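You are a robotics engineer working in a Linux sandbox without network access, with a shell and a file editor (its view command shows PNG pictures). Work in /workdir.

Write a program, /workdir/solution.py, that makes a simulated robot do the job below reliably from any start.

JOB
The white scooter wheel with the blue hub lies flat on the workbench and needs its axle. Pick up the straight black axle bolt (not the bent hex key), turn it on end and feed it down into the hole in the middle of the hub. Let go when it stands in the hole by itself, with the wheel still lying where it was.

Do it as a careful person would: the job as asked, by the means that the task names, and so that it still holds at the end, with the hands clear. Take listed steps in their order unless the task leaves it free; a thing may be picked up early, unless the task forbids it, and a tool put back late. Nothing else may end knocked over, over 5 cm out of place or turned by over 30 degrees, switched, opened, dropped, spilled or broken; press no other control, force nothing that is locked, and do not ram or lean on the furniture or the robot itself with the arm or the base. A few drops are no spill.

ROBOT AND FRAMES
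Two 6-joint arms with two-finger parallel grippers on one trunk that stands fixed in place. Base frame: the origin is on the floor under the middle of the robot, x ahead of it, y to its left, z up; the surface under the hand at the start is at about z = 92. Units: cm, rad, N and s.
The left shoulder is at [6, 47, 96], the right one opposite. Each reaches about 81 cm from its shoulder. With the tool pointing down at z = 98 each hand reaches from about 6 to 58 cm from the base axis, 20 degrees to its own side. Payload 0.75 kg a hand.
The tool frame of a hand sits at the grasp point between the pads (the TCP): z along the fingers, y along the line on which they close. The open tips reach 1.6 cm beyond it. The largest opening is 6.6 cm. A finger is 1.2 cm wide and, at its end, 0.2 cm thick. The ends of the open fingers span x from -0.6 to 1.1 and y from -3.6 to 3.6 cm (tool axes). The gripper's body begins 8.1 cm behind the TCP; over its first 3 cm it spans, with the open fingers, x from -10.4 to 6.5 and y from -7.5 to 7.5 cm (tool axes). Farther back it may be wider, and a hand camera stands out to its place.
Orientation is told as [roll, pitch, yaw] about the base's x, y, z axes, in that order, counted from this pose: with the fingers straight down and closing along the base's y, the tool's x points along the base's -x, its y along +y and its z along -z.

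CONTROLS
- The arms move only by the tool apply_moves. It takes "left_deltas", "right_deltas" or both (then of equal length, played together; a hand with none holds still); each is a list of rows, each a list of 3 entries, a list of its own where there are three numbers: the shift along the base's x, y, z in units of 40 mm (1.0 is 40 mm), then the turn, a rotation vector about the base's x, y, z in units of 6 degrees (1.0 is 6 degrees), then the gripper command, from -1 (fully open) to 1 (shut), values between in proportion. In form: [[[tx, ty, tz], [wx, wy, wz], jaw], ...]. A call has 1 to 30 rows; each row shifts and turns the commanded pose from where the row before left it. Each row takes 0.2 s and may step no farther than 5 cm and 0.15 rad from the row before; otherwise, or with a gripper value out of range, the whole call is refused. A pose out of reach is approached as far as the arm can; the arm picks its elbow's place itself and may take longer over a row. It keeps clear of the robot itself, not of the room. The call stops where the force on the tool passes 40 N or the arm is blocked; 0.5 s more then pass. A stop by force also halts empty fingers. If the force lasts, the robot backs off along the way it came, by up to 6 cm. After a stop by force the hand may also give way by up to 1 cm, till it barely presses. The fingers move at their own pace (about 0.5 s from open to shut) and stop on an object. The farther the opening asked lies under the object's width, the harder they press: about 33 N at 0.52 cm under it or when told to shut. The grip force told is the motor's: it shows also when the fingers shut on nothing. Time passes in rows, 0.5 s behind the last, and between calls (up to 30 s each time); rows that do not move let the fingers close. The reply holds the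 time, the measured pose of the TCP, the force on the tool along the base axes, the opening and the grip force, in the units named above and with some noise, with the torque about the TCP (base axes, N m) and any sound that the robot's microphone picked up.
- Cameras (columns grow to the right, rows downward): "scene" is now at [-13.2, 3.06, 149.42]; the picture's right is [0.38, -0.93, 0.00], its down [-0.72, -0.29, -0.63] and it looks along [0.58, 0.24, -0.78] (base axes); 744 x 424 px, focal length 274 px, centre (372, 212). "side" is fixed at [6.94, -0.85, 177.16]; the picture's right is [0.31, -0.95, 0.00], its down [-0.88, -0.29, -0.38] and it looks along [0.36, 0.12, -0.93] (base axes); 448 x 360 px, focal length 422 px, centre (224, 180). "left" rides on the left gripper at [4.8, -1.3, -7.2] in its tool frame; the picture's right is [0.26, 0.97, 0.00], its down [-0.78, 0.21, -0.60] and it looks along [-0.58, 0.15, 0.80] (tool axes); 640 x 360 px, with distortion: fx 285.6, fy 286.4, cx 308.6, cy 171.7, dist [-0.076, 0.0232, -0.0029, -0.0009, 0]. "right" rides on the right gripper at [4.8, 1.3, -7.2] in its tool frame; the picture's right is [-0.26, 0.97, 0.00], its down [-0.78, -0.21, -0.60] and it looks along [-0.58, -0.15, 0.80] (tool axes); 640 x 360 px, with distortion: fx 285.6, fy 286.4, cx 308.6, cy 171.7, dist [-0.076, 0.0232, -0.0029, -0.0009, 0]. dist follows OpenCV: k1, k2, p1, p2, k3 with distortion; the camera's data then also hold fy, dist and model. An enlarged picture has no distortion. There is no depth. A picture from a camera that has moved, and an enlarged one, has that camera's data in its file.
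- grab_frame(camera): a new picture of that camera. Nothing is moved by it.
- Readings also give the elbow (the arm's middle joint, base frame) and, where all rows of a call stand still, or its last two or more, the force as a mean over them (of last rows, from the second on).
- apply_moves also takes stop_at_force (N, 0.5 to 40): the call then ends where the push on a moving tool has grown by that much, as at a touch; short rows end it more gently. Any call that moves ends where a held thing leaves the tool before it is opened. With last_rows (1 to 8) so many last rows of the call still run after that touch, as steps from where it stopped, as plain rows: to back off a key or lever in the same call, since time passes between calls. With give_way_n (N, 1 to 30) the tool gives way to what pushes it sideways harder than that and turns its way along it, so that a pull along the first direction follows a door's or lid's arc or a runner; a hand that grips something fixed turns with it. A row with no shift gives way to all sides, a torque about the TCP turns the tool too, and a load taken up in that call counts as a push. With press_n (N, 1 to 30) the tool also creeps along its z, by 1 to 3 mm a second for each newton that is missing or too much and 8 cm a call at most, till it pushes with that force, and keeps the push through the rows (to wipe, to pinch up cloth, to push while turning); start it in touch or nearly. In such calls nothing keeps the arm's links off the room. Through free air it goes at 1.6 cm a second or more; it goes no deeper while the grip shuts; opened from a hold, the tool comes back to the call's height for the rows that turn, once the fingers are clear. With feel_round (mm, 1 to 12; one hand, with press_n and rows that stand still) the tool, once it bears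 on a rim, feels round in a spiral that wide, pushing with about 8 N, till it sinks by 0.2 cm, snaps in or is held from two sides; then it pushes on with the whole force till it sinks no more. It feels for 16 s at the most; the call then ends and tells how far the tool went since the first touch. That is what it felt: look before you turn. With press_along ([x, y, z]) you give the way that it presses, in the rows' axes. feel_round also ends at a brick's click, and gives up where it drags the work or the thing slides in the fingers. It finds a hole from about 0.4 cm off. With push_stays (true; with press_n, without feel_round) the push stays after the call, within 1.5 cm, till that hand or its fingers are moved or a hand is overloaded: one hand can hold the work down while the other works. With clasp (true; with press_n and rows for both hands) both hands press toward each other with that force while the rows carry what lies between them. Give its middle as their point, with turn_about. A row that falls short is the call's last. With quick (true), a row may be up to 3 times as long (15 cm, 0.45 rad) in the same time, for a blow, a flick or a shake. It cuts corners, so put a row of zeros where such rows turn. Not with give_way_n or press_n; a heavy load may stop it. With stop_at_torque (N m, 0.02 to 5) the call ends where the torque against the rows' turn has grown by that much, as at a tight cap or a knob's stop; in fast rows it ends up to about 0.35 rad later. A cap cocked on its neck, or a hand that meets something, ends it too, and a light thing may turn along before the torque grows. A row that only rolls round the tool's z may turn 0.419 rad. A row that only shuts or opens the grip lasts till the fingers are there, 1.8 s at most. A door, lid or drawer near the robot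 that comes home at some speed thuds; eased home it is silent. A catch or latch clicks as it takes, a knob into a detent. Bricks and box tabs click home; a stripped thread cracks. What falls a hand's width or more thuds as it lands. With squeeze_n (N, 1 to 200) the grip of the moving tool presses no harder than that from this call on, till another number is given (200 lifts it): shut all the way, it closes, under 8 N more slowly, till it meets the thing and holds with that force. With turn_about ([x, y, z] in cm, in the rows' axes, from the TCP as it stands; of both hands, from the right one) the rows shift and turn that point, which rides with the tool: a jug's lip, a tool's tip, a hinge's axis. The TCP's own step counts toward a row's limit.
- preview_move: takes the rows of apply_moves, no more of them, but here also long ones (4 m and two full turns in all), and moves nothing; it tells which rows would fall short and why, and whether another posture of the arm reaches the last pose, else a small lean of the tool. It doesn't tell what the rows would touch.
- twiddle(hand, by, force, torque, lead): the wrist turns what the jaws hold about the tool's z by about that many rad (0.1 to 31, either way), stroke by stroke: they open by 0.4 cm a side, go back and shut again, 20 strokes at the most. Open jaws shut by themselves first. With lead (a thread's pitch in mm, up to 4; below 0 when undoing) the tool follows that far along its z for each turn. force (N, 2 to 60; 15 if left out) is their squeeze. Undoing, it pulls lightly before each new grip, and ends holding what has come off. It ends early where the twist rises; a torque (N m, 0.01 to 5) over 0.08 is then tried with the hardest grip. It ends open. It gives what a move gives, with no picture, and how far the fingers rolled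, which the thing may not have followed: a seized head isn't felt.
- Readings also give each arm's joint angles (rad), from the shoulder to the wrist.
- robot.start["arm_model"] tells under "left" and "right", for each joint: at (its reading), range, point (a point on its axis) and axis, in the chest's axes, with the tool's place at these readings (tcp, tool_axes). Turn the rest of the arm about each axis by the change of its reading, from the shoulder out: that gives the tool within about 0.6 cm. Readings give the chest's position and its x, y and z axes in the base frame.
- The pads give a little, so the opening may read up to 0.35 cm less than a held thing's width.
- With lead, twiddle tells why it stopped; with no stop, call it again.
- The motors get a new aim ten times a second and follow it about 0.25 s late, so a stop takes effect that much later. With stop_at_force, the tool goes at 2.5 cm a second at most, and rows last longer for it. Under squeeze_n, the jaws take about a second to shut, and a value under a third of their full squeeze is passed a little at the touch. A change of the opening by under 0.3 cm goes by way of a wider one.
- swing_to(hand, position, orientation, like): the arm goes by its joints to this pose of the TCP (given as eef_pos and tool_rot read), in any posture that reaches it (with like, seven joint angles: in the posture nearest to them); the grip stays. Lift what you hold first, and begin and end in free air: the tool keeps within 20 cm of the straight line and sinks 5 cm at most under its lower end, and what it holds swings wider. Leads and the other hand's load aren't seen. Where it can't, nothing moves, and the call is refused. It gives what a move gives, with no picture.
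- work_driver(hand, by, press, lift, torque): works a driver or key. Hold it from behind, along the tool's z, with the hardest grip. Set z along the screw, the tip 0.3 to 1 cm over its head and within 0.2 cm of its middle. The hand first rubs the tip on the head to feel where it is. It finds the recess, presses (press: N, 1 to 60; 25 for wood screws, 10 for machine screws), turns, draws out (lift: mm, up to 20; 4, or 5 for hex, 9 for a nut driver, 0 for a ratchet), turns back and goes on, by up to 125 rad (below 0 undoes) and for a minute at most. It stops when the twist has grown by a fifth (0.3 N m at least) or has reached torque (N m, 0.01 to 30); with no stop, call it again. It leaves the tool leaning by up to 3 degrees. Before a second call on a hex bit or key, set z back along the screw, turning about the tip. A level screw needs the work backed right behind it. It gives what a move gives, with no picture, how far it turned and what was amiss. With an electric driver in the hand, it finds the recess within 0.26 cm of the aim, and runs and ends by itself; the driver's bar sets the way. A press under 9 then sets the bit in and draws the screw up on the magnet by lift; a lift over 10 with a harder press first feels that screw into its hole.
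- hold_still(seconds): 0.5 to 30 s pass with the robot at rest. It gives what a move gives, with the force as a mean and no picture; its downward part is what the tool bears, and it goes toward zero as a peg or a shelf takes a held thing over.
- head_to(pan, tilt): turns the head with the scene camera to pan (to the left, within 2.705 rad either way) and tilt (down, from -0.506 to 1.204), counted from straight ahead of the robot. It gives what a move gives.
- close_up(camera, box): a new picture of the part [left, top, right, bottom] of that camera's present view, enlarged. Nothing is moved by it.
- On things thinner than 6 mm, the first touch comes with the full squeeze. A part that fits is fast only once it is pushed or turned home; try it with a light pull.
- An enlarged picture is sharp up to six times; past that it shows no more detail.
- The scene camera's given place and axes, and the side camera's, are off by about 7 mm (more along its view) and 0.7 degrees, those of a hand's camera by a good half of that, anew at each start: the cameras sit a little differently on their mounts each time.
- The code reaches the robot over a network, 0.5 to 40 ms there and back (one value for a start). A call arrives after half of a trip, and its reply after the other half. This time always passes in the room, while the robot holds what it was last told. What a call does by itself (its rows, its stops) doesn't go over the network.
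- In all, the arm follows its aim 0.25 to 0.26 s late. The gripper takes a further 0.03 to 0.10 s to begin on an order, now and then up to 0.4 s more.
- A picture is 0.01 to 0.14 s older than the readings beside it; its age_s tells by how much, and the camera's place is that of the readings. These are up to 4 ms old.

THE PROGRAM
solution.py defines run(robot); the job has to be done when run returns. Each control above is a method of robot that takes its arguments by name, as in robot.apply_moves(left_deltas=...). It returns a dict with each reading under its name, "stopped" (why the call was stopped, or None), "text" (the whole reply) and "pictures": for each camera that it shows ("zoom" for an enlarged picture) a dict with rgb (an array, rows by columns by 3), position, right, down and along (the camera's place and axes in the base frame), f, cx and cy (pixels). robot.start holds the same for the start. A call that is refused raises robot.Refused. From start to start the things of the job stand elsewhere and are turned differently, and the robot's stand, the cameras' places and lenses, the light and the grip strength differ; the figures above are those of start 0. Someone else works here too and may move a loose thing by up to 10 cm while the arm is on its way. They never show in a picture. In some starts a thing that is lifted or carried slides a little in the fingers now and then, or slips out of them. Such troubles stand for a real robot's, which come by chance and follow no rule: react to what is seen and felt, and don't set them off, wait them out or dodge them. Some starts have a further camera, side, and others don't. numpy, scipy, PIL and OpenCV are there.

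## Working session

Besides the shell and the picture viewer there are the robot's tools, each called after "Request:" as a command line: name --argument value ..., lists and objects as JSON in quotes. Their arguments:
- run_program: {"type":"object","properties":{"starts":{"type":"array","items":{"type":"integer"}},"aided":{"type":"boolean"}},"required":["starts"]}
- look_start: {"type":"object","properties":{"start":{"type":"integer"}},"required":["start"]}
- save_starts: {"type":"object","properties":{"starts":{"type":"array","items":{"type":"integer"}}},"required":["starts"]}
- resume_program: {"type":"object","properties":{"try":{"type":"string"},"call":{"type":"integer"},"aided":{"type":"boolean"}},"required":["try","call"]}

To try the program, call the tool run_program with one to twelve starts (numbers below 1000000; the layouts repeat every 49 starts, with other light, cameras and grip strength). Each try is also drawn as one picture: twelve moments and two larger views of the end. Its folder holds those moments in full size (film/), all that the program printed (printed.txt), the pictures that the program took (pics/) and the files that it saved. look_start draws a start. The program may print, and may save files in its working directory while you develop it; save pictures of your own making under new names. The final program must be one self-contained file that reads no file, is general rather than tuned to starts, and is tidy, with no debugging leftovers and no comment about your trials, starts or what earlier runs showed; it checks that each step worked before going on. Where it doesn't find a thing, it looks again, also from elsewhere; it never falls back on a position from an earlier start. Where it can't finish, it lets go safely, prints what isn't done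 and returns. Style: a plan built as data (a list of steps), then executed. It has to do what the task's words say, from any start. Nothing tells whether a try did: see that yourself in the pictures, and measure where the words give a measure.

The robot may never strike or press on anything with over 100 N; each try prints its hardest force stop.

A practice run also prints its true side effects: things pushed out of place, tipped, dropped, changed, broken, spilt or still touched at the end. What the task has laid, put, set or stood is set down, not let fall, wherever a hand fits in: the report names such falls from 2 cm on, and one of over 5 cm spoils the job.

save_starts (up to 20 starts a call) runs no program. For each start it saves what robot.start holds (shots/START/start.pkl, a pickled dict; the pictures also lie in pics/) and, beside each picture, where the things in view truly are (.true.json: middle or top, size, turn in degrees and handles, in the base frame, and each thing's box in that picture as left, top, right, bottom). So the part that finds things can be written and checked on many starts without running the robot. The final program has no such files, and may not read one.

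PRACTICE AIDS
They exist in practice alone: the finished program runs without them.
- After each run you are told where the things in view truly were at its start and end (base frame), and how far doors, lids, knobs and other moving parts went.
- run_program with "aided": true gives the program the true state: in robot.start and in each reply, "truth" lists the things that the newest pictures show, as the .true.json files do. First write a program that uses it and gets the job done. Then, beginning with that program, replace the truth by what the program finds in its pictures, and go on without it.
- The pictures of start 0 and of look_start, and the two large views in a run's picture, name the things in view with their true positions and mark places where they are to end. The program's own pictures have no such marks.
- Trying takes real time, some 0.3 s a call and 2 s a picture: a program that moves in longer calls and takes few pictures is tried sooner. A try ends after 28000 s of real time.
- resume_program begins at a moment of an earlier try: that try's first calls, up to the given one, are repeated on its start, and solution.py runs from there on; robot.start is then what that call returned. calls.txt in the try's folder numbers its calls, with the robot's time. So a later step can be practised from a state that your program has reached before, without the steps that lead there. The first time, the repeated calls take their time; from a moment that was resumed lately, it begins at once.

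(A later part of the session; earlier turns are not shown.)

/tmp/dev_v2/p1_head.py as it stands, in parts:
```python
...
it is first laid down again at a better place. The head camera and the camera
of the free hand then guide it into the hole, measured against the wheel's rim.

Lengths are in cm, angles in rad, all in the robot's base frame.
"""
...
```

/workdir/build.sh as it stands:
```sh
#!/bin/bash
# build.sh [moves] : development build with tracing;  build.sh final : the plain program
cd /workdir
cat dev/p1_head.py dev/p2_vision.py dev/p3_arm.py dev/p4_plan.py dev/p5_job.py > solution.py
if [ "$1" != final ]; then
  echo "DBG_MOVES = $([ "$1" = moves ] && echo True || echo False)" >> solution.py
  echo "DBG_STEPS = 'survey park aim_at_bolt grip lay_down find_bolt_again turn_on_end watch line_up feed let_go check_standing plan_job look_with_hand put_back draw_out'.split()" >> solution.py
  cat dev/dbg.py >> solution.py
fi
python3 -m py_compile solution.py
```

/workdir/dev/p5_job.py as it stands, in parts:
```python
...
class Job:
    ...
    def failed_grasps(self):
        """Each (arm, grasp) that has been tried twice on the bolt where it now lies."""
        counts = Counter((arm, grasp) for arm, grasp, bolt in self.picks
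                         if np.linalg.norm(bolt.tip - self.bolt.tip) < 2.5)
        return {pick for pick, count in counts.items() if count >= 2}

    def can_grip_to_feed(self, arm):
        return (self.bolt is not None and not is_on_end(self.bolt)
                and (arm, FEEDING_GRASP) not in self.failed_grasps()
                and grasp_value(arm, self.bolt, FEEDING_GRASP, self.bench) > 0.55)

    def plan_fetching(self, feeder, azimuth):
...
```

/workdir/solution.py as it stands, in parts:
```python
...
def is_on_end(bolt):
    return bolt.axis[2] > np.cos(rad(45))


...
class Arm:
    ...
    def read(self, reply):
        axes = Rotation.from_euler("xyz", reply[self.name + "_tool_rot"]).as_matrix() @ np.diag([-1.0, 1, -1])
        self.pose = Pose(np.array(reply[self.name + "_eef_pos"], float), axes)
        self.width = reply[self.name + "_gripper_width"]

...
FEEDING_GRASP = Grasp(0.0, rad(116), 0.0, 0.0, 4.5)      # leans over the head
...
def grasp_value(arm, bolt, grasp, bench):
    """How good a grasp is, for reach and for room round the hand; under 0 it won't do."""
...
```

Request:
run_program --starts '[232,242,233,240,241,243]' --aided true

```text
start 232: the program ran to its end; ended at 336 s after 256 calls; force stops 0; side effects: none; picture: runs/037_start232/film.png
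truly, at the start (base frame, cm): black axle bolt middle [39.5, -0.5, 92.6], turned 39.0 degrees; white scooter wheel middle [50.0, 12.0, 93.2], turned -90.0 degrees; 5 mm hex key middle [57.0, 2.0, 92.2], turned -80.0 degrees; sanding block middle [60.0, -13.0, 93.5], turned -5.0 degrees; sponge middle [56.0, -27.0, 93.6]; red wheel bearing middle [56.5, 35.3, 92.3], turned -90.0 degrees
truly, at the end (base frame, cm): black axle bolt middle [50.2, 12.1, 95.4], turned -66.0 degrees; white scooter wheel middle [49.9, 12.2, 93.2], turned -90.0 degrees; parts scale tare button middle [55.4, 50.5, 93.9], slid to -0.0 (shut 0.0, open 0.2); red wheel bearing middle [56.5, 38.9, 92.3], turned -90.0 degrees; red wheel bearing middle [56.5, 42.5, 92.3], turned -90.0 degrees; red wheel bearing middle [56.5, 35.3, 92.3], turned -90.0 degrees; sponge middle [56.0, -27.0, 93.6]; heat gun switch middle [62.6, -50.2, 97.2], slid to -0.0 (shut 0.0, open 1.4)
truly, parts that move: parts scale tare button slides from 0 (shut) to 2 (open) mm: -0 at the start, -0 to -0 on the way, -0 at the end; heat gun switch slides from 0 (shut) to 14 (open) mm: -0 at the start, -0 to -0 on the way, -0 at the end; roller drum turns from 0 (shut) to 360 (open) degrees: -0.2 at the start, -0.2 to -0.2 on the way, -0.2 at the end
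t=103.0 Setback: the bolt leans in the hole.
t=212.9 Setback: the bolt leans in the hole.
t=336.1 end 256 336.1 (([50.2, 12.1, 95.4], -66.0, 88), [49.9, 12.2, 93.2])

start 242: the program ran to its end; ended at 351 s after 274 calls; force stops 0; side effects: none; picture: runs/037_start242/film.png
truly, at the start (base frame, cm): black axle bolt middle [42.4, -7.1, 92.6], turned 38.0 degrees; white scooter wheel middle [55.0, 2.0, 93.2], turned -90.0 degrees; 5 mm hex key middle [62.0, -8.0, 92.2], turned -80.0 degrees; red wheel bearing middle [61.5, 25.3, 92.3], turned -90.0 degrees; sanding block middle [65.0, -23.0, 93.5], turned -5.0 degrees; red wheel bearing middle [61.5, 28.9, 92.3], turned -90.0 degrees
truly, at the end (base frame, cm): black axle bolt middle [55.1, 2.0, 95.4], turned 55.0 degrees; white scooter wheel middle [55.1, 1.8, 93.2], turned -88.0 degrees; parts scale tare button middle [60.4, 40.5, 93.9], slid to -0.0 (shut 0.0, open 0.2); sponge middle [61.0, -37.0, 93.6]; red wheel bearing middle [61.5, 32.5, 92.3], turned -90.0 degrees; red wheel bearing middle [61.5, 28.9, 92.3], turned -90.0 degrees
truly, parts that move: parts scale tare button slides from 0 (shut) to 2 (open) mm: -0 at the start, -0 to -0 on the way, -0 at the end; ultrasonic bath power button slides from 0 (shut) to 2 (open) mm: -0 at the start, -0 to -0 on the way, -0 at the end; roller drum turns from 0 (shut) to 360 (open) degrees: -0.2 at the start, -0.2 to -0.2 on the way, -0.2 at the end
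t=131.8 Setback: the bolt leans in the hole.
t=235.7 Setback: the bolt leans in the hole.
t=351.5 end 274 351.5 (([55.1, 2.0, 95.4], 55.0, 88), [55.1, 1.8, 93.2])

start 233: the program ran to its end; ended at 366 s after 275 calls; force stops 0; side effects: none; picture: runs/037_start233/film.png
truly, at the start (base frame, cm): black axle bolt middle [44.4, -23.6, 92.6], turned -105.0 degrees; white scooter wheel middle [50.0, -3.0, 93.2], turned -90.0 degrees; ultrasonic bath power button middle [53.7, 55.5, 94.6], slid to -0.0 (shut 0.0, open 0.2); ultrasonic bath timer knob middle [53.1, 61.6, 95.2], turned to 0.0 degrees (shut 0.0, open 270.0); parts scale tare button middle [55.4, 35.5, 93.9], slid to -0.0 (shut 0.0, open 0.2); bath lid middle [62.7, 65.0, 111.6], turned -90.0 degrees; parts scale middle [64.0, 41.0, 92.9], turned -90.0 degrees; ultrasonic bath middle [62.7, 65.0, 101.0], turned -90.0 degrees; red wheel bearing middle [56.5, 27.5, 92.3], turned -90.0 degrees; 5 mm hex key middle [57.0, -13.0, 92.2], turned -80.0 degrees; red wheel bearing middle [56.5, 23.9, 92.3], turned -90.0 degrees; sanding block middle [60.0, -28.0, 93.5], turned -5.0 degrees; red wheel bearing middle [56.5, 20.3, 92.3], turned -90.0 degrees; sponge middle [56.0, -42.0, 93.6]
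truly, at the end (base frame, cm): black axle bolt middle [49.4, -2.5, 95.4], turned 148.0 degrees; white scooter wheel middle [49.7, -2.4, 93.2], turned -86.0 degrees; parts scale tare button middle [55.4, 35.5, 93.9], slid to -0.0 (shut 0.0, open 0.2); sponge middle [56.0, -42.0, 93.6]; ultrasonic bath power button middle [53.7, 55.5, 94.6], slid to -0.0 (shut 0.0, open 0.2); ultrasonic bath timer knob middle [53.1, 61.6, 95.2], turned to 0.0 degrees (shut 0.0, open 270.0); red wheel bearing middle [56.5, 27.5, 92.3], turned -90.0 degrees; red wheel bearing middle [56.5, 23.9, 92.3], turned -90.0 degrees; sanding block middle [60.0, -28.0, 93.5], turned -5.0 degrees; red wheel bearing middle [56.5, 20.3, 92.3], turned -90.0 degrees
truly, parts that move: ultrasonic bath power button slides from 0 (shut) to 2 (open) mm: -0 at the start, -0 to -0 on the way, -0 at the end; ultrasonic bath timer knob turns from 0 (shut) to 270 (open) degrees: 0 at the start, 0 to 0 on the way, 0 at the end; parts scale tare button slides from 0 (shut) to 2 (open) mm: -0 at the start, -0 to -0 on the way, -0 at the end; roller drum turns from 0 (shut) to 360 (open) degrees: -0.2 at the start, -0.2 to -0.2 on the way, -0.2 at the end
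t=68.1 Setback: the bolt leans in the hole.
t=171.1 Setback: the bolt leans in the hole.
t=254.9 Setback: the bolt is not between the fingers.
t=365.5 end 275 365.5 (([49.4, -2.5, 95.4], 148.0, 88), [49.7, -2.4, 93.2])

start 240: the program ran to its end; ended at 298 s after 226 calls; force stops 0; side effects: none; picture: runs/037_start240/film.png
truly, at the start (base frame, cm): black axle bolt middle [40.9, 10.9, 92.6], turned 29.0 degrees; white scooter wheel middle [50.0, 22.0, 93.2], turned -90.0 degrees; heat gun switch middle [62.6, -40.2, 97.2], slid to -0.0 (shut 0.0, open 1.4); red wheel bearing middle [56.5, 45.3, 92.3], turned -90.0 degrees; 5 mm hex key middle [57.0, 12.0, 92.2], turned -80.0 degrees; red wheel bearing middle [56.5, 48.9, 92.3], turned -90.0 degrees; heat gun cord middle [64.6, -57.2, 93.0]; heat gun middle [63.8, -33.5, 95.1], turned -90.0 degrees; red wheel bearing middle [56.5, 52.5, 92.3], turned -90.0 degrees
truly, at the end (base frame, cm): black axle bolt middle [49.6, 22.0, 95.4], turned -2.0 degrees; white scooter wheel middle [49.6, 22.0, 93.2], turned -89.0 degrees; red wheel bearing middle [56.5, 45.3, 92.3], turned -90.0 degrees; red wheel bearing middle [56.5, 48.9, 92.3], turned -90.0 degrees; red wheel bearing middle [56.5, 52.5, 92.3], turned -90.0 degrees; heat gun switch middle [62.6, -40.2, 97.2], slid to -0.0 (shut 0.0, open 1.4); parts scale tare button middle [55.4, 60.5, 93.9], slid to -0.0 (shut 0.0, open 0.2); sponge middle [56.0, -17.0, 93.6]
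truly, parts that move: heat gun switch slides from 0 (shut) to 14 (open) mm: -0 at the start, -0 to -0 on the way, -0 at the end; parts scale tare button slides from 0 (shut) to 2 (open) mm: -0 at the start, -0 to -0 on the way, -0 at the end; roller drum turns from 0 (shut) to 360 (open) degrees: -0.2 at the start, -0.2 to -0.2 on the way, -0.2 at the end; cleaner spray trigger turns from 0 (shut) to 20 (open) degrees: -0 at the start, -0 to -0 on the way, -0 at the end
t=26.4 Setback: the bolt is not where it was.
t=106.5 Setback: the bolt leans in the hole.
t=199.9 Setback: the bolt leans in the hole.
t=298.1 end 226 298.1 (([49.6, 22.0, 95.4], -2.0, 88), [49.6, 22.0, 93.2])

start 241: the program ran to its end; ended at 350 s after 269 calls; force stops 0; side effects: none; picture: runs/037_start241/film.png
truly, at the start (base frame, cm): black axle bolt middle [55.5, 8.8, 92.6], turned 163.0 degrees; white scooter wheel middle [55.0, 17.0, 93.2], turned -90.0 degrees; 5 mm hex key middle [62.0, 7.0, 92.2], turned -80.0 degrees; heat gun switch middle [67.6, -45.2, 97.2], slid to -0.0 (shut 0.0, open 1.4); red wheel bearing middle [61.5, 40.3, 92.3], turned -90.0 degrees
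truly, at the end (base frame, cm): black axle bolt middle [55.2, 17.1, 95.4], turned 14.0 degrees; white scooter wheel middle [55.0, 17.0, 93.2], turned -90.0 degrees; red wheel bearing middle [61.5, 40.3, 92.3], turned -90.0 degrees; red wheel bearing middle [61.5, 43.9, 92.3], turned -90.0 degrees; red wheel bearing middle [61.5, 47.5, 92.3], turned -90.0 degrees; parts scale tare button middle [60.4, 55.5, 93.9], slid to -0.0 (shut 0.0, open 0.2)
truly, parts that move: heat gun switch slides from 0 (shut) to 14 (open) mm: -0 at the start, -0 to -0 on the way, -0 at the end; roller drum turns from 0 (shut) to 360 (open) degrees: -0.2 at the start, -0.2 to -0.2 on the way, -0.2 at the end; parts scale tare button slides from 0 (shut) to 2 (open) mm: -0 at the start, -0 to -0 on the way, -0 at the end
t=79.3 Setback: the left arm's move ended early: stopped in row 8 (left hand): the held thing left the tool; the commanded pose is now the measured one.
t=153.2 Setback: the bolt leans in the hole.
t=246.6 Setback: the bolt leans in the hole.
t=349.5 end 269 349.5 (([55.2, 17.1, 95.4], 14.0, 88), [55.0, 17.0, 93.2])

start 243: the program ran to its end; ended at 355 s after 283 calls; force stops 0; side effects: none; picture: runs/037_start243/film.png
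truly, at the start (base frame, cm): black axle bolt middle [39.0, -10.8, 92.6], turned -129.0 degrees; white scooter wheel middle [50.0, 7.0, 93.2], turned -90.0 degrees; 5 mm hex key middle [57.0, -3.0, 92.2], turned -80.0 degrees; sanding block middle [60.0, -18.0, 93.5], turned -5.0 degrees; sponge middle [56.0, -32.0, 93.6]; red wheel bearing middle [56.5, 30.3, 92.3], turned -90.0 degrees; red wheel bearing middle [56.5, 33.9, 92.3], turned -90.0 degrees
truly, at the end (base frame, cm): black axle bolt middle [49.3, 7.3, 95.4], turned 127.0 degrees; white scooter wheel middle [49.3, 7.2, 93.2], turned -87.0 degrees; parts scale tare button middle [55.4, 45.5, 93.9], slid to -0.0 (shut 0.0, open 0.2); sponge middle [56.0, -32.0, 93.6]; red wheel bearing middle [56.5, 37.5, 92.3], turned -90.0 degrees; red wheel bearing middle [56.5, 33.9, 92.3], turned -90.0 degrees; red wheel bearing middle [56.5, 30.3, 92.3], turned -90.0 degrees; heat gun switch middle [62.6, -55.2, 97.2], slid to -0.0 (shut 0.0, open 1.4); ultrasonic bath power button middle [53.7, 65.5, 94.6], slid to -0.0 (shut 0.0, open 0.2)
truly, parts that move: ultrasonic bath power button slides from 0 (shut) to 2 (open) mm: -0 at the start, -0 to -0 on the way, -0 at the end; heat gun switch slides from 0 (shut) to 14 (open) mm: -0 at the start, -0 to -0 on the way, -0 at the end; parts scale tare button slides from 0 (shut) to 2 (open) mm: -0 at the start, -0 to -0 on the way, -0 at the end; roller drum turns from 0 (shut) to 360 (open) degrees: -0.2 at the start, -0.2 to -0.2 on the way, -0.2 at the end
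t=149.3 Setback: the bolt leans in the hole.
t=255.2 Setback: the bolt leans in the hole.
t=355.1 end 283 355.1 (([49.3, 7.3, 95.4], 127.0, 88), [49.3, 7.2, 93.2])
```

```bash
cd /workdir; grep -B26 -A3 "not between" runs/037_start233/trace.txt | cut -c1-260; echo ======; grep -B16 -A2 "left the tool" runs/037_start241/trace.txt | cut -c1-260 | head -40
```

```text
     go left P([ 26.  40. 116.] [-0. 90.  0.]) miss [-0.26  0.13  0.95] [ 0.1 -2.6 -0.2] calls 1 w 6.6
[167 t=220.6] plan_job 
[167 t=220.6] draw_out left [[-0.34 -0.44  0.83]
 [-0.72  0.69  0.07]
 [-0.6  -0.57 -0.55]]
     go left P([ 40.72  -2.72 102.56] [ 32.7  42.4 -35.1]) miss [ 0.1  -0.17 -0.58] [ 0.6 -0.1  0.4] calls 2 w 6.6
     go left P([40.72 -2.72 98.56] [ 32.7  42.4 -35.1]) miss [-0.1  -0.11  0.26] [-0.3  0.2 -0.5] calls 1 w 6.6
    171 register [49.08 -1.53 92.  ] -> [50.22 -1.25 92.  ] | true 
     go left P([42.87 -4.18 98.62] [ 32.7  42.4 -35.1]) miss [0.05 0.21 0.39] [-0.3 -0.3  0.1] calls 1 w 6.6
    173 register [49.08 -1.53 92.  ] -> [50.49 -0.48 92.  ] | true 
     go left P([47.26 -1.59 98.  ] [ 32.7  42.4 -35.1]) miss [ 0.03  0.01 -0.21] [ 0.3  0.2 -0.3] calls 2 w 2.78
     go left P([49.33 -1.41 96.62] [ 32.7  42.4 -35.1]) miss [-0.    0.04  0.07] [ 0.2 -0.1  0.2] calls 2 w 2.78
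     go left P([ 48.88   0.27 100.14] [ 32.7  42.2 -34.7]) miss [ 0.01 -0.05 -0.6 ] [ 0.2  0.1 -0.2] calls 1 w 0.46
[180 t=236.5] turn_on_end left -1.46
     go left P([ 49.04  -0.88 102.96] [-83.6  33.   -2.1]) miss [0.05 0.08 0.06] [-0.2 -0.1 -0. ] calls 2 w 0.46
[182 t=242.0] watch right P([ 44.71 -15.85 102.95] [81.2 56.   0. ])
     go right P([ 44.71 -15.85 102.95] [81.2 56.   0. ]) miss [-0.47 -0.1  -1.36] [-1.   2.9  0.1] calls 1 w 6.6
[184 t=245.5] line_up left right -1.46
    186 register [49.08 -1.53 92.  ] -> [48.93 -1.   92.  ] | true 
    186 register [49.08 -1.53 92.  ] -> [49.29 -0.86 92.  ] | true 
    186 fit_bolt B(mid [ 49.14  -1.46 101.36] tip [49.14 -1.47 97.96] az -77.6 lean 0.0) -> B(mid [ 49.17   1.16 101.66] tip [48.45  0.76 98.37] az -151.0 lean 14.1) [0.43 0.3 ] | true (([49.2, 0.3, 101.8], -120.0, 90), [49.6, -2.4, 93.2])
     go left P([48.71 -3.63 99.77] [-84.9  38.2  10.9]) miss [ 0.16 -0.15  0.47] [-0.5 -0.6  0.3] calls 5 w 0.44
    193 register [49.08 -1.53 92.  ] -> [48.94 -1.   92.  ] | true 
    193 register [49.08 -1.53 92.  ] -> [49.3  -0.81 92.  ] | true 
    193 fit_bolt B(mid [49.25 -1.69 99.16] tip [49.28 -1.72 95.76] az -39.1 lean 0.8) -> B(mid [49.08 -1.63 98.95] tip [49.38 -1.62 95.56] az 0.9 lean 4.9) [0.37 0.36] | true (([49.3, -2.4, 99.0], -11.0, 98), [49.6, -2.4, 93.2])
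     go left P([ 48.99  -3.68 100.  ] [-84.5  38.1   6.6]) miss [ 0.03  0.09 -0.02] [ 0.2 -0.3 -0.2] calls 2 w 0.42
Setback: the bolt is not between the fingers.
[195 t=254.9] park left
     go left P([ 49.08  -3.63 103.  ] [-84.8  38.3   7. ]) miss [ 0.07 -0.04 -0.59] [-0.   0.6  0.1] calls 1 w 2.81
     go left P([ 26.  40. 116.] [-0. 90.  0.]) miss [-0.45  0.37  1.24] [ 0.7 -3.1  1.1] calls 1 w 6.58
======
    40 fit_lying_bolt  -> B(mid [60.65  7.15 92.55] tip [61.38  3.83 92.43] az -77.5 lean 88.0) 0.41 | true (([41.6, 15.3, 92.5], -140.0, 30), [55.0, 17.0, 93.2])
    40 fit_lying_bolt  -> B(mid [41.81 14.98 92.55] tip [39.23 12.76 92.43] az -139.2 lean 88.0) 0.68 | true (([41.6, 15.3, 92.5], -140.0, 30), [55.0, 17.0, 93.2])
    40 fit_lying_bolt  -> B(mid [42.   15.13 92.54] tip [44.65 17.26 92.42] az 38.8 lean 88.0) 0.57 | true (([41.6, 15.3, 92.5], -140.0, 30), [55.0, 17.0, 93.2])
    41 fit_lying_bolt  -> B(mid [41.82 14.98 92.55] tip [39.24 12.76 92.43] az -139.4 lean 88.0) 0.85 | true (([41.6, 15.3, 92.5], -140.0, 30), [55.0, 17.0, 93.2])
    41 dark_width  -> 0.74 | true 
    41 dark_width  -> 1.22 | true 
[41 t=50.1] aim_at_bolt left G(0,116,0,0)
     go left P([ 42.15  14.87 101.55] [ 40.6 116.   -0. ]) miss [-0.01 -0.16 -0.04] [-0.2  0.  -0.1] calls 2 w 6.6
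    44 fit_lying_bolt  -> B(mid [41.81 15.17 91.91] tip [39.27 12.91 91.79] az -138.5 lean 88.0) 0.62 | true (([41.6, 15.3, 92.5], -140.0, 30), [55.0, 17.0, 93.2])
     go left P([42.11 15.43 97.41] [ 41.5 116.    0. ]) miss [ 0.02 -0.15 -0.23] [0.1 0.1 0.1] calls 1 w 6.6
    46 fit_lying_bolt  -> B(mid [41.65 15.16 91.93] tip [39.09 12.92 91.81] az -138.7 lean 88.0) 0.66 | true (([41.6, 15.3, 92.5], -140.0, 30), [55.0, 17.0, 93.2])
[46 t=63.9] grip left G(0,116,0,0)
     go left P([43.03 16.38 95.33] [ 41.3 116.    0. ]) miss [ 0.11  0.03 -0.05] [-0.2 -0.1  0.2] calls 2 w 2.8
     go left P([43.03 16.38 94.13] [ 41.3 116.    0. ]) miss [0.09 0.07 0.15] [ 0.1 -0.2  0.5] calls 1 w 2.8
     go left P([43.03 16.38 99.  ] [ 41.4 116.2   0. ]) miss [ 0.03  0.05 -0.44] [ 0.4  0.4 -0.5] calls 1 w 0.64
[60 t=77.3] turn_on_end left -1.24
    !! 61 stopped in row 8 (left hand): the held thing left the tool; the commanded pose is now the measured one ['stopped in row 8 (left hand): the held thing left the tool; the commanded pose is now the measured one']
Setback: the left arm's move ended early: stopped in row 8 (left hand): the held thing left the tool; the commanded pose is now the measured one.
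[61 t=79.3] park left
     go left P([ 45.6   16.77 103.  ] [16.3 96.6 -0.5]) miss [ 0.07 -0.15 -0.69] [0.1 0.7 0.2] calls 1 w 2.81
```

View /workdir/runs/037_start233/film.png

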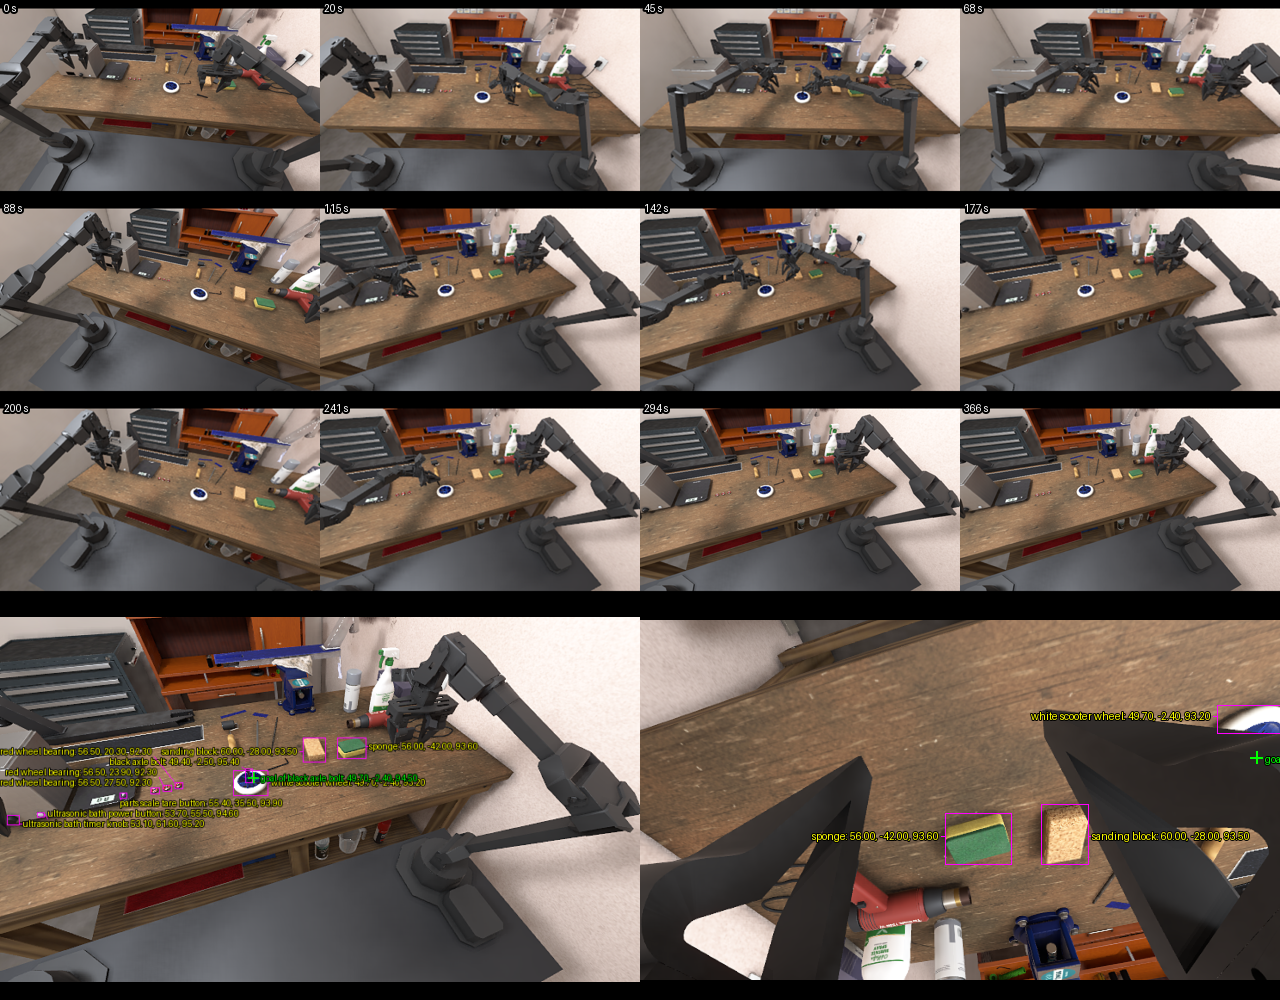

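```bash
cd /workdir && for r in runs/037_*; do echo $r; awk '/draw_out/{p=1;print $0} /turn_on_end/{if(p)print last; p=0} /     go /{last=$0} p&&/register/{print}' $r/trace.txt | cut -c1-170; done; grep -A1 "line_up\|let_go" runs/037_start233/trace.txt | grep -E "line_up|let_go"
```

```text
runs/037_start232
[117 t=160.4] draw_out left [[ 0.54  0.83 -0.17]
    121 register [49.23 12.21 92.  ] -> [48.76 11.22 92.  ] | true 
    123 register [49.23 12.21 92.  ] -> [48.73 11.22 92.  ] | true 
     go left P([47.61 10.01 99.88] [-123.1   57.    10.3]) miss [ 0.41 -0.17 -0.58] [0.1 0.9 0.2] calls 1 w 0.59
[199 t=276.1] draw_out left [[ 0.02  1.    0.02]
    203 register [49.26 12.22 92.  ] -> [49.32 11.42 92.  ] | true 
    205 register [49.26 12.22 92.  ] -> [49.3  11.37 92.  ] | true 
     go left P([49.85  8.57 99.69] [-90.7  62.5   1.3]) miss [ 0.22  0.23 -0.05] [ 0.3 -0.3  0. ] calls 1 w 0.61
runs/037_start233
[89 t=121.5] draw_out left [[ 0.51  0.86 -0.02]
    93 register [49.33 -1.61 92.  ] -> [49.09 -2.5  92.  ] | true 
    95 register [49.33 -1.61 92.  ] -> [49.07 -2.57 92.  ] | true 
     go left P([47.07 -5.01 99.61] [-114.8   52.5   19.6]) miss [ 0.03  0.05 -0.26] [0.3 0.5 0. ] calls 1 w 0.59
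[167 t=220.6] draw_out left [[-0.34 -0.44  0.83]
    171 register [49.08 -1.53 92.  ] -> [50.22 -1.25 92.  ] | true 
    173 register [49.08 -1.53 92.  ] -> [50.49 -0.48 92.  ] | true 
     go left P([ 48.88   0.27 100.14] [ 32.7  42.2 -34.7]) miss [ 0.01 -0.05 -0.6 ] [ 0.2  0.1 -0.2] calls 1 w 0.46
[230 t=314.4] draw_out right [[-0.06 -0.92  0.39]
    234 register [48.92 -1.01 92.  ] -> [49.42  0.13 92.  ] | true 
    236 register [48.92 -1.01 92.  ] -> [49.43  0.12 92.  ] | true 
     go right P([48.91  1.15 99.92] [ 74.9  58.3 -18. ]) miss [ 0.05 -0.21 -0.19] [-0.1 -0.1 -0. ] calls 1 w 0.56
runs/037_start240
[107 t=154.0] draw_out left [[-0.29  0.94  0.18]
    111 register [50.03 21.45 92.  ] -> [50.45 20.7  92.  ] | true 
    113 register [50.03 21.45 92.  ] -> [50.5  20.62 92.  ] | true 
     go left P([ 51.09  19.22 100.9 ] [-69.9  60.2   0.7]) miss [-0.2   0.13 -0.21] [ 0.2  0.3 -0. ] calls 1 w 0.65
[180 t=243.6] draw_out left [[-0.49 -0.78  0.39]
    184 register [49.78 21.3  92.  ] -> [50.23 21.99 92.  ] | true 
    186 register [49.78 21.3  92.  ] -> [50.31 22.03 92.  ] | true 
     go left P([50.96 25.56 99.82] [51.2 58.3 -6.2]) miss [-0.2   0.08 -0.35] [0.  0.5 0.4] calls 1 w 0.59
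runs/037_start241
[148 t=198.7] draw_out left [[-0.58  0.76  0.3 ]
    152 register [55.44 16.78 92.  ] -> [56.16 16.28 92.  ] | true 
    154 register [55.44 16.78 92.  ] -> [56.21 16.23 92.  ] | true 
     go left P([ 57.22  14.36 100.21] [-49.3  59.7  -2.8]) miss [ 0.06 -0.08 -0.15] [-0.3  0.2 -0. ] calls 1 w 0.66
[224 t=291.9] draw_out left [[-0.2  -0.86  0.47]
    227 register [55.49 16.77 92.  ] -> [56.   17.79 92.  ] | true 
    229 register [55.49 16.77 92.  ] -> [55.96 17.71 92.  ] | true 
     go left P([ 54.78  19.96 100.47] [ 65.7  58.7 -19. ]) miss [-0.03 -0.13  0.42] [-0.2 -0.3  0. ] calls 2 w 0.67
runs/037_start242
[134 t=182.1] draw_out right [[-0.76 -0.38  0.52]
    138 register [54.15  4.21 92.  ] -> [55.59  5.15 92.  ] | true 
    140 register [54.15  4.21 92.  ] -> [55.63  4.33 92.  ] | true 
     go right P([ 57.82  -1.33 100.19] [25.8 43.7 27.7]) miss [ 0.23 -0.16 -0.65] [-0.4  0.1  0. ] calls 1 w 0.61
[215 t=286.0] draw_out left [[-0.8  -0.08  0.6 ]
    219 register [54.18  4.21 92.  ] -> [55.11  4.51 92.  ] | true 
    221 register [54.18  4.21 92.  ] -> [55.11  4.52 92.  ] | true 
     go left P([ 58.09   3.87 100.13] [  4.3  54.5 -17.6]) miss [-0.18  0.09 -0.24] [-0.   0.   0.1] calls 1 w 0.62
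runs/037_start243
[158 t=199.7] draw_out left [[ 0.71  0.67 -0.2 ]
    162 register [49.56  7.41 92.  ] -> [49.1   6.52 92.  ] | true 
    164 register [49.56  7.41 92.  ] -> [48.98  6.42 92.  ] | true 
     go left P([46.34  5.35 98.44] [-134.7   56.8   18.3]) miss [ 0.02  0.04 -0.45] [ 0.4  0.3 -0.4] calls 1 w 0.55
[240 t=305.1] draw_out left [[ 0.26  0.97  0.01]
    244 register [49.22  7.51 92.  ] -> [49.23  6.57 92.  ] | true 
    246 register [49.22  7.51 92.  ] -> [49.22  6.47 92.  ] | true 
     go left P([47.74  3.68 99.05] [-102.4   59.7    8.7]) miss [-0.04  0.04 -0.08] [-0.   0.4  0.1] calls 1 w 0.67
[28 t=42.5] line_up right left 1.46
[104 t=142.4] line_up left right -1.46
[184 t=245.5] line_up left right -1.46
[244 t=334.4] line_up right left 1.51
[267 t=349.3] let_go right
```

```bash
cd /workdir && python - <<'E'
def sub(path, old, new):
    s=open(path).read(); assert s.count(old)==1,(path,old,s.count(old)); open(path,'w').write(s.replace(old,new))
sub('dev/p5_job.py','''        return (self.bolt is not None and not is_on_end(self.bolt)
                and (arm, FEEDING_GRASP) not in self.failed_grasps()
                and grasp_value(arm, self.bolt, FEEDING_GRASP, self.bench) > 0.55)
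''','''        """Whether the bolt lies, or leans in the hole, a good way round for this arm."""
        if self.bolt is None:
            return False
        if is_on_end(self.bolt):
            return self.bolt.axis[:2] @ (self.wheel - arm.shoulder)[:2] > 0
        return ((arm, FEEDING_GRASP) not in self.failed_grasps()
                and grasp_value(arm, self.bolt, FEEDING_GRASP, self.bench) > 0.55)
''')
sub('dev/p1_head.py','''measured against the wheel's rim.
''','''measured against the wheel's rim.
A bolt that tips against the wall of the hole is drawn out and fed in anew.
''')
E
./build.sh final && cp solution.py /tmp/final_v3.py && md5sum solution.py && wc -l solution.py && awk 'length>120' solution.py; python -m pyflakes solution.py 2>&1 | head; grep -n -E "centre_on_fingers|stands_in_hub|open\(|truth|DBG" solution.py; diff /tmp/final_v2.py solution.py
```

```text
63c1153d3011cf2276d1fcbaa43e2cd6  solution.py
1155 solution.py
python3.13: No module named pyflakes
6a7
> A bolt that tips against the wall of the hole is drawn out and fed in anew.
373,375c374,389
< def stands_in_hub(views, wheel):
<     bolt, values = fit_bolt(views, Bolt(wheel, UP), 0.5, 0.35, HUB_TOP)
<     return values.min() > 0.45 and np.linalg.norm(along(bolt, 1.4) - wheel - 1.3 * UP) < 1.0
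---
> def find_bolt_in_hub(views, wheel):
>     """The bolt if two registered views show it in the hole, upright or tipped against its wall; else None."""
>     waist = wheel + 1.3 * UP
>     for axis in [UP, *heading(rad(np.arange(0, 360, 60)), -rad(62))]:
>         bolt, values = fit_bolt(views, Bolt(waist - 1.3 * axis, axis), 0.5, 0.2, HUB_TOP)
>         if values.min() > 0.33 and values.max() > 0.52 and np.linalg.norm(along(bolt, 1.4) - waist) < 0.8:
>             return bolt
>     return None
> 
> 
> def is_upright(bolt):
>     return bolt.axis[2] > np.cos(rad(8))
> 
> 
> def is_on_end(bolt):
>     return bolt.axis[2] > np.cos(rad(45))
404,405c418,419
< def centre_on_fingers(view, pose):
<     """Correct a hand camera's place so that the open fingers show where they are."""
---
> def find_fingers(view, pose):
>     """How far a hand's camera shows the open fingers from where they are, in the tool's axes; and the score."""
412,413c426
<     if value > 0.4:
<         view.position = view.position - offset
---
>     return offset @ pose.axes, value
710a724,752
> def regrip_pose(bolt, axes):
>     """The pose with the pads beside the shaft of a bolt on end, and clear of its head."""
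>     station = FEEDING_GRASP.station - 1.5 * (np.arcsin(-axes[:, 2] @ bolt.axis) - FEEDING_PITCH)
>     return Pose(along(bolt, station) - axes @ (PINCH - [0.0, 0.0, 0.2]), axes)
> 
> 
> def regrip_look_pose(bolt, axes):
>     """A pose before that one, from which the hand's camera sees the wheel's whole rim."""
>     return shifted(regrip_pose(bolt, axes), axes @ [3.0, 0.0, -7.0])
> 
> 
> def plan_regrip(arm, bolt, wheel, feeding_azimuth):
>     """The tool's axes in which to grip a bolt that leans in the hole and feed it anew, or None."""
>     tipped = Rotation.align_vectors([bolt.axis], [UP])[0].as_matrix()
>     best, most = None, 0.0
>     for azimuth, steeper in product(rad(np.arange(0, 360, 10)), rad([0, 8, 16, 24])):
>         axes = tipped @ tool_axes(azimuth, FEEDING_PITCH + steeper)
>         low = regrip_pose(bolt, axes)
>         out = shifted(low, 4.0 * bolt.axis)
>         fed, over = (feeding_pose(in_tool(bolt, low), wheel + h * UP, feeding_azimuth) for h in (0, HOVER_TIP))
>         leeway = arm.leeway(regrip_look_pose(bolt, axes), low, out, over, fed)
>         outline = low.place + HAND_OUTLINE @ axes.T - wheel
>         room = np.min(outline[:, 2] - np.where(np.hypot(*outline.T[:2]) < WHEEL_R, WHEEL_H, 1.5))
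>         value = min(2 * leeway, room / 0.6, 1.0) / (1 + 6 * steeper + abs(tool_angles(axes)[2]))
>         if value > most and arm.route(out, over) is not None:
>             best, most = axes, value
>     return best
> 
> 
784a827
>         self.fingers = {arm: find_fingers(View(robot.start["pictures"][arm.name]), arm.pose) for arm in self.arms}
796a840,846
>     def hand_view(self, arm):
>         """A picture from the open hand, its camera's place corrected by the clearest sight of the fingers so far."""
>         view = self.frame(arm.name)
>         self.fingers[arm] = max(self.fingers[arm], find_fingers(view, arm.pose), key=lambda sight: sight[1])
>         view.position = view.position - arm.pose.axes @ self.fingers[arm][0]
>         return view
> 
832c882,883
<             if not stands_in_hub(views, self.wheel):
---
>             self.bolt = find_bolt_in_hub(views, self.wheel) or find_fallen_bolt(views, self.wheel)
>             if self.bolt is None:
835c886
<                 self.bolt = find_fallen_bolt(views, self.wheel) or self.find_lying_bolt(wide, lambda point: wide)
---
>                 self.bolt = self.find_lying_bolt(wide, lambda point: wide)
871c922
<         """Find the wheel and the lying bolt: with the head camera, and failing that with the hands'."""
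---
>         """Find the wheel and the bolt: with the head camera, and failing that with the hands'."""
898,900c949
<             view = self.frame(arm.name)
<             centre_on_fingers(view, arm.pose)
<             self.bolt, value = fit_lying_bolt(view, expected, 1.4, height_doubt)
---
>             self.bolt, value = fit_lying_bolt(self.hand_view(arm), expected, 1.4, height_doubt)
924a974,995
>     def draw_out(self, arm, axes):
>         """Grip the bolt that leans in the hole, and draw it out along its length."""
>         bolt = self.bolt
>         arm.go(arm.eased(shifted(regrip_look_pose(bolt, axes), 4.0 * UP)))
>         for _ in range(2):
>             arm.go(arm.eased(regrip_look_pose(bolt, axes)))
>             view = self.hand_view(arm)
>             camera_as_read = Pose(view.position, view.axes.T)
>             turn_to_hub(view, self.wheel)
>             if register(view, self.wheel, HAND_TILT) is None:
>                 raise Setback("the hand does not see the wheel")
>             bolt = in_base(in_tool(self.bolt, Pose(view.position, view.axes.T)), camera_as_read)
>         low = regrip_pose(bolt, axes)
>         arm.set_opening(GRASP_OPENING)
>         arm.go(shifted(low, -2.5 * axes[:, 2]), within=0.3)
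>         arm.go(low, within=0.2)
>         arm.set_opening(SHUT)
>         self.held = in_tool(bolt, low)
>         self.check_held(arm)
>         arm.go(shifted(arm.pose, 3.0 * bolt.axis + UP))
>         self.check_held(arm)
> 
987,988c1058,1062
<         if not stands_in_hub(self.views_of_wheel(watcher), self.wheel):
<             raise Setback("the bolt does not stand in the hub")
---
>         bolt = find_bolt_in_hub(self.views_of_wheel(watcher), self.wheel)
>         if bolt is None:
>             raise Setback("the bolt is not in the hole")
>         if not is_upright(bolt):
>             raise Setback("the bolt leans in the hole")
1012c1086,1091
<         return (self.bolt is not None and (arm, FEEDING_GRASP) not in self.failed_grasps()
---
>         """Whether the bolt lies, or leans in the hole, a good way round for this arm."""
>         if self.bolt is None:
>             return False
>         if is_on_end(self.bolt):
>             return self.bolt.axis[:2] @ (self.wheel - arm.shoulder)[:2] > 0
>         return ((arm, FEEDING_GRASP) not in self.failed_grasps()
1014a1094,1110
>     def plan_fetching(self, feeder, azimuth):
>         """The steps that put the bolt into the feeding hand; none if there is no way."""
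>         if is_on_end(self.bolt):
>             axes = plan_regrip(feeder, self.bolt, self.wheel, azimuth)
>             return [] if axes is None else [Step(self.draw_out, (feeder, axes))]
>         picking = [Step(self.pick_up, (feeder, FEEDING_GRASP))]
>         if self.can_grip_to_feed(feeder):
>             return picking
>         relay = plan_relay(self.arms, feeder, self.bolt, self.bench, self.failed_grasps())
>         if relay is None:
>             return []
>         arm, grasp, pose = relay
>         return [Step(self.pick_up, (arm, grasp)),
>                 Step(self.lay_down, (arm, pose)),
>                 Step(self.park, (arm,)),
>                 Step(self.find_bolt_again, (feeder,))] + picking
> 
1027c1123
<             if self.bolt is None:
---
>             if self.bolt is None or is_upright(self.bolt):
1029,1044c1125,1132
<             feeding = [Step(self.pick_up, (feeder, FEEDING_GRASP)),
<                        Step(self.turn_on_end, (feeder, azimuth)),
<                        Step(self.watch, (watcher, post)),
<                        Step(self.line_up, (feeder, watcher, azimuth)),
<                        Step(self.feed, (feeder, watcher, azimuth)),
<                        Step(self.let_go, (feeder,)),
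<                        Step(self.park, (feeder,))]
<             if self.can_grip_to_feed(feeder):
<                 return feeding + ending
<             relay = plan_relay(self.arms, feeder, self.bolt, self.bench, self.failed_grasps())
<             if relay is not None:
<                 arm, grasp, pose = relay
<                 return [Step(self.pick_up, (arm, grasp)),
<                         Step(self.lay_down, (arm, pose)),
<                         Step(self.park, (arm,)),
<                         Step(self.find_bolt_again, (feeder,))] + feeding + ending
---
>             fetching = self.plan_fetching(feeder, azimuth)
>             if fetching:
>                 return fetching + [Step(self.turn_on_end, (feeder, azimuth)),
>                                    Step(self.watch, (watcher, post)),
>                                    Step(self.line_up, (feeder, watcher, azimuth)),
>                                    Step(self.feed, (feeder, watcher, azimuth)),
>                                    Step(self.let_go, (feeder,)),
>                                    Step(self.park, (feeder,))] + ending
1067c1155
<     print("Not done: the bolt has not been stood in the hub.")
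---
>     print("Not done: the bolt has not been stood upright in the hub.")
```

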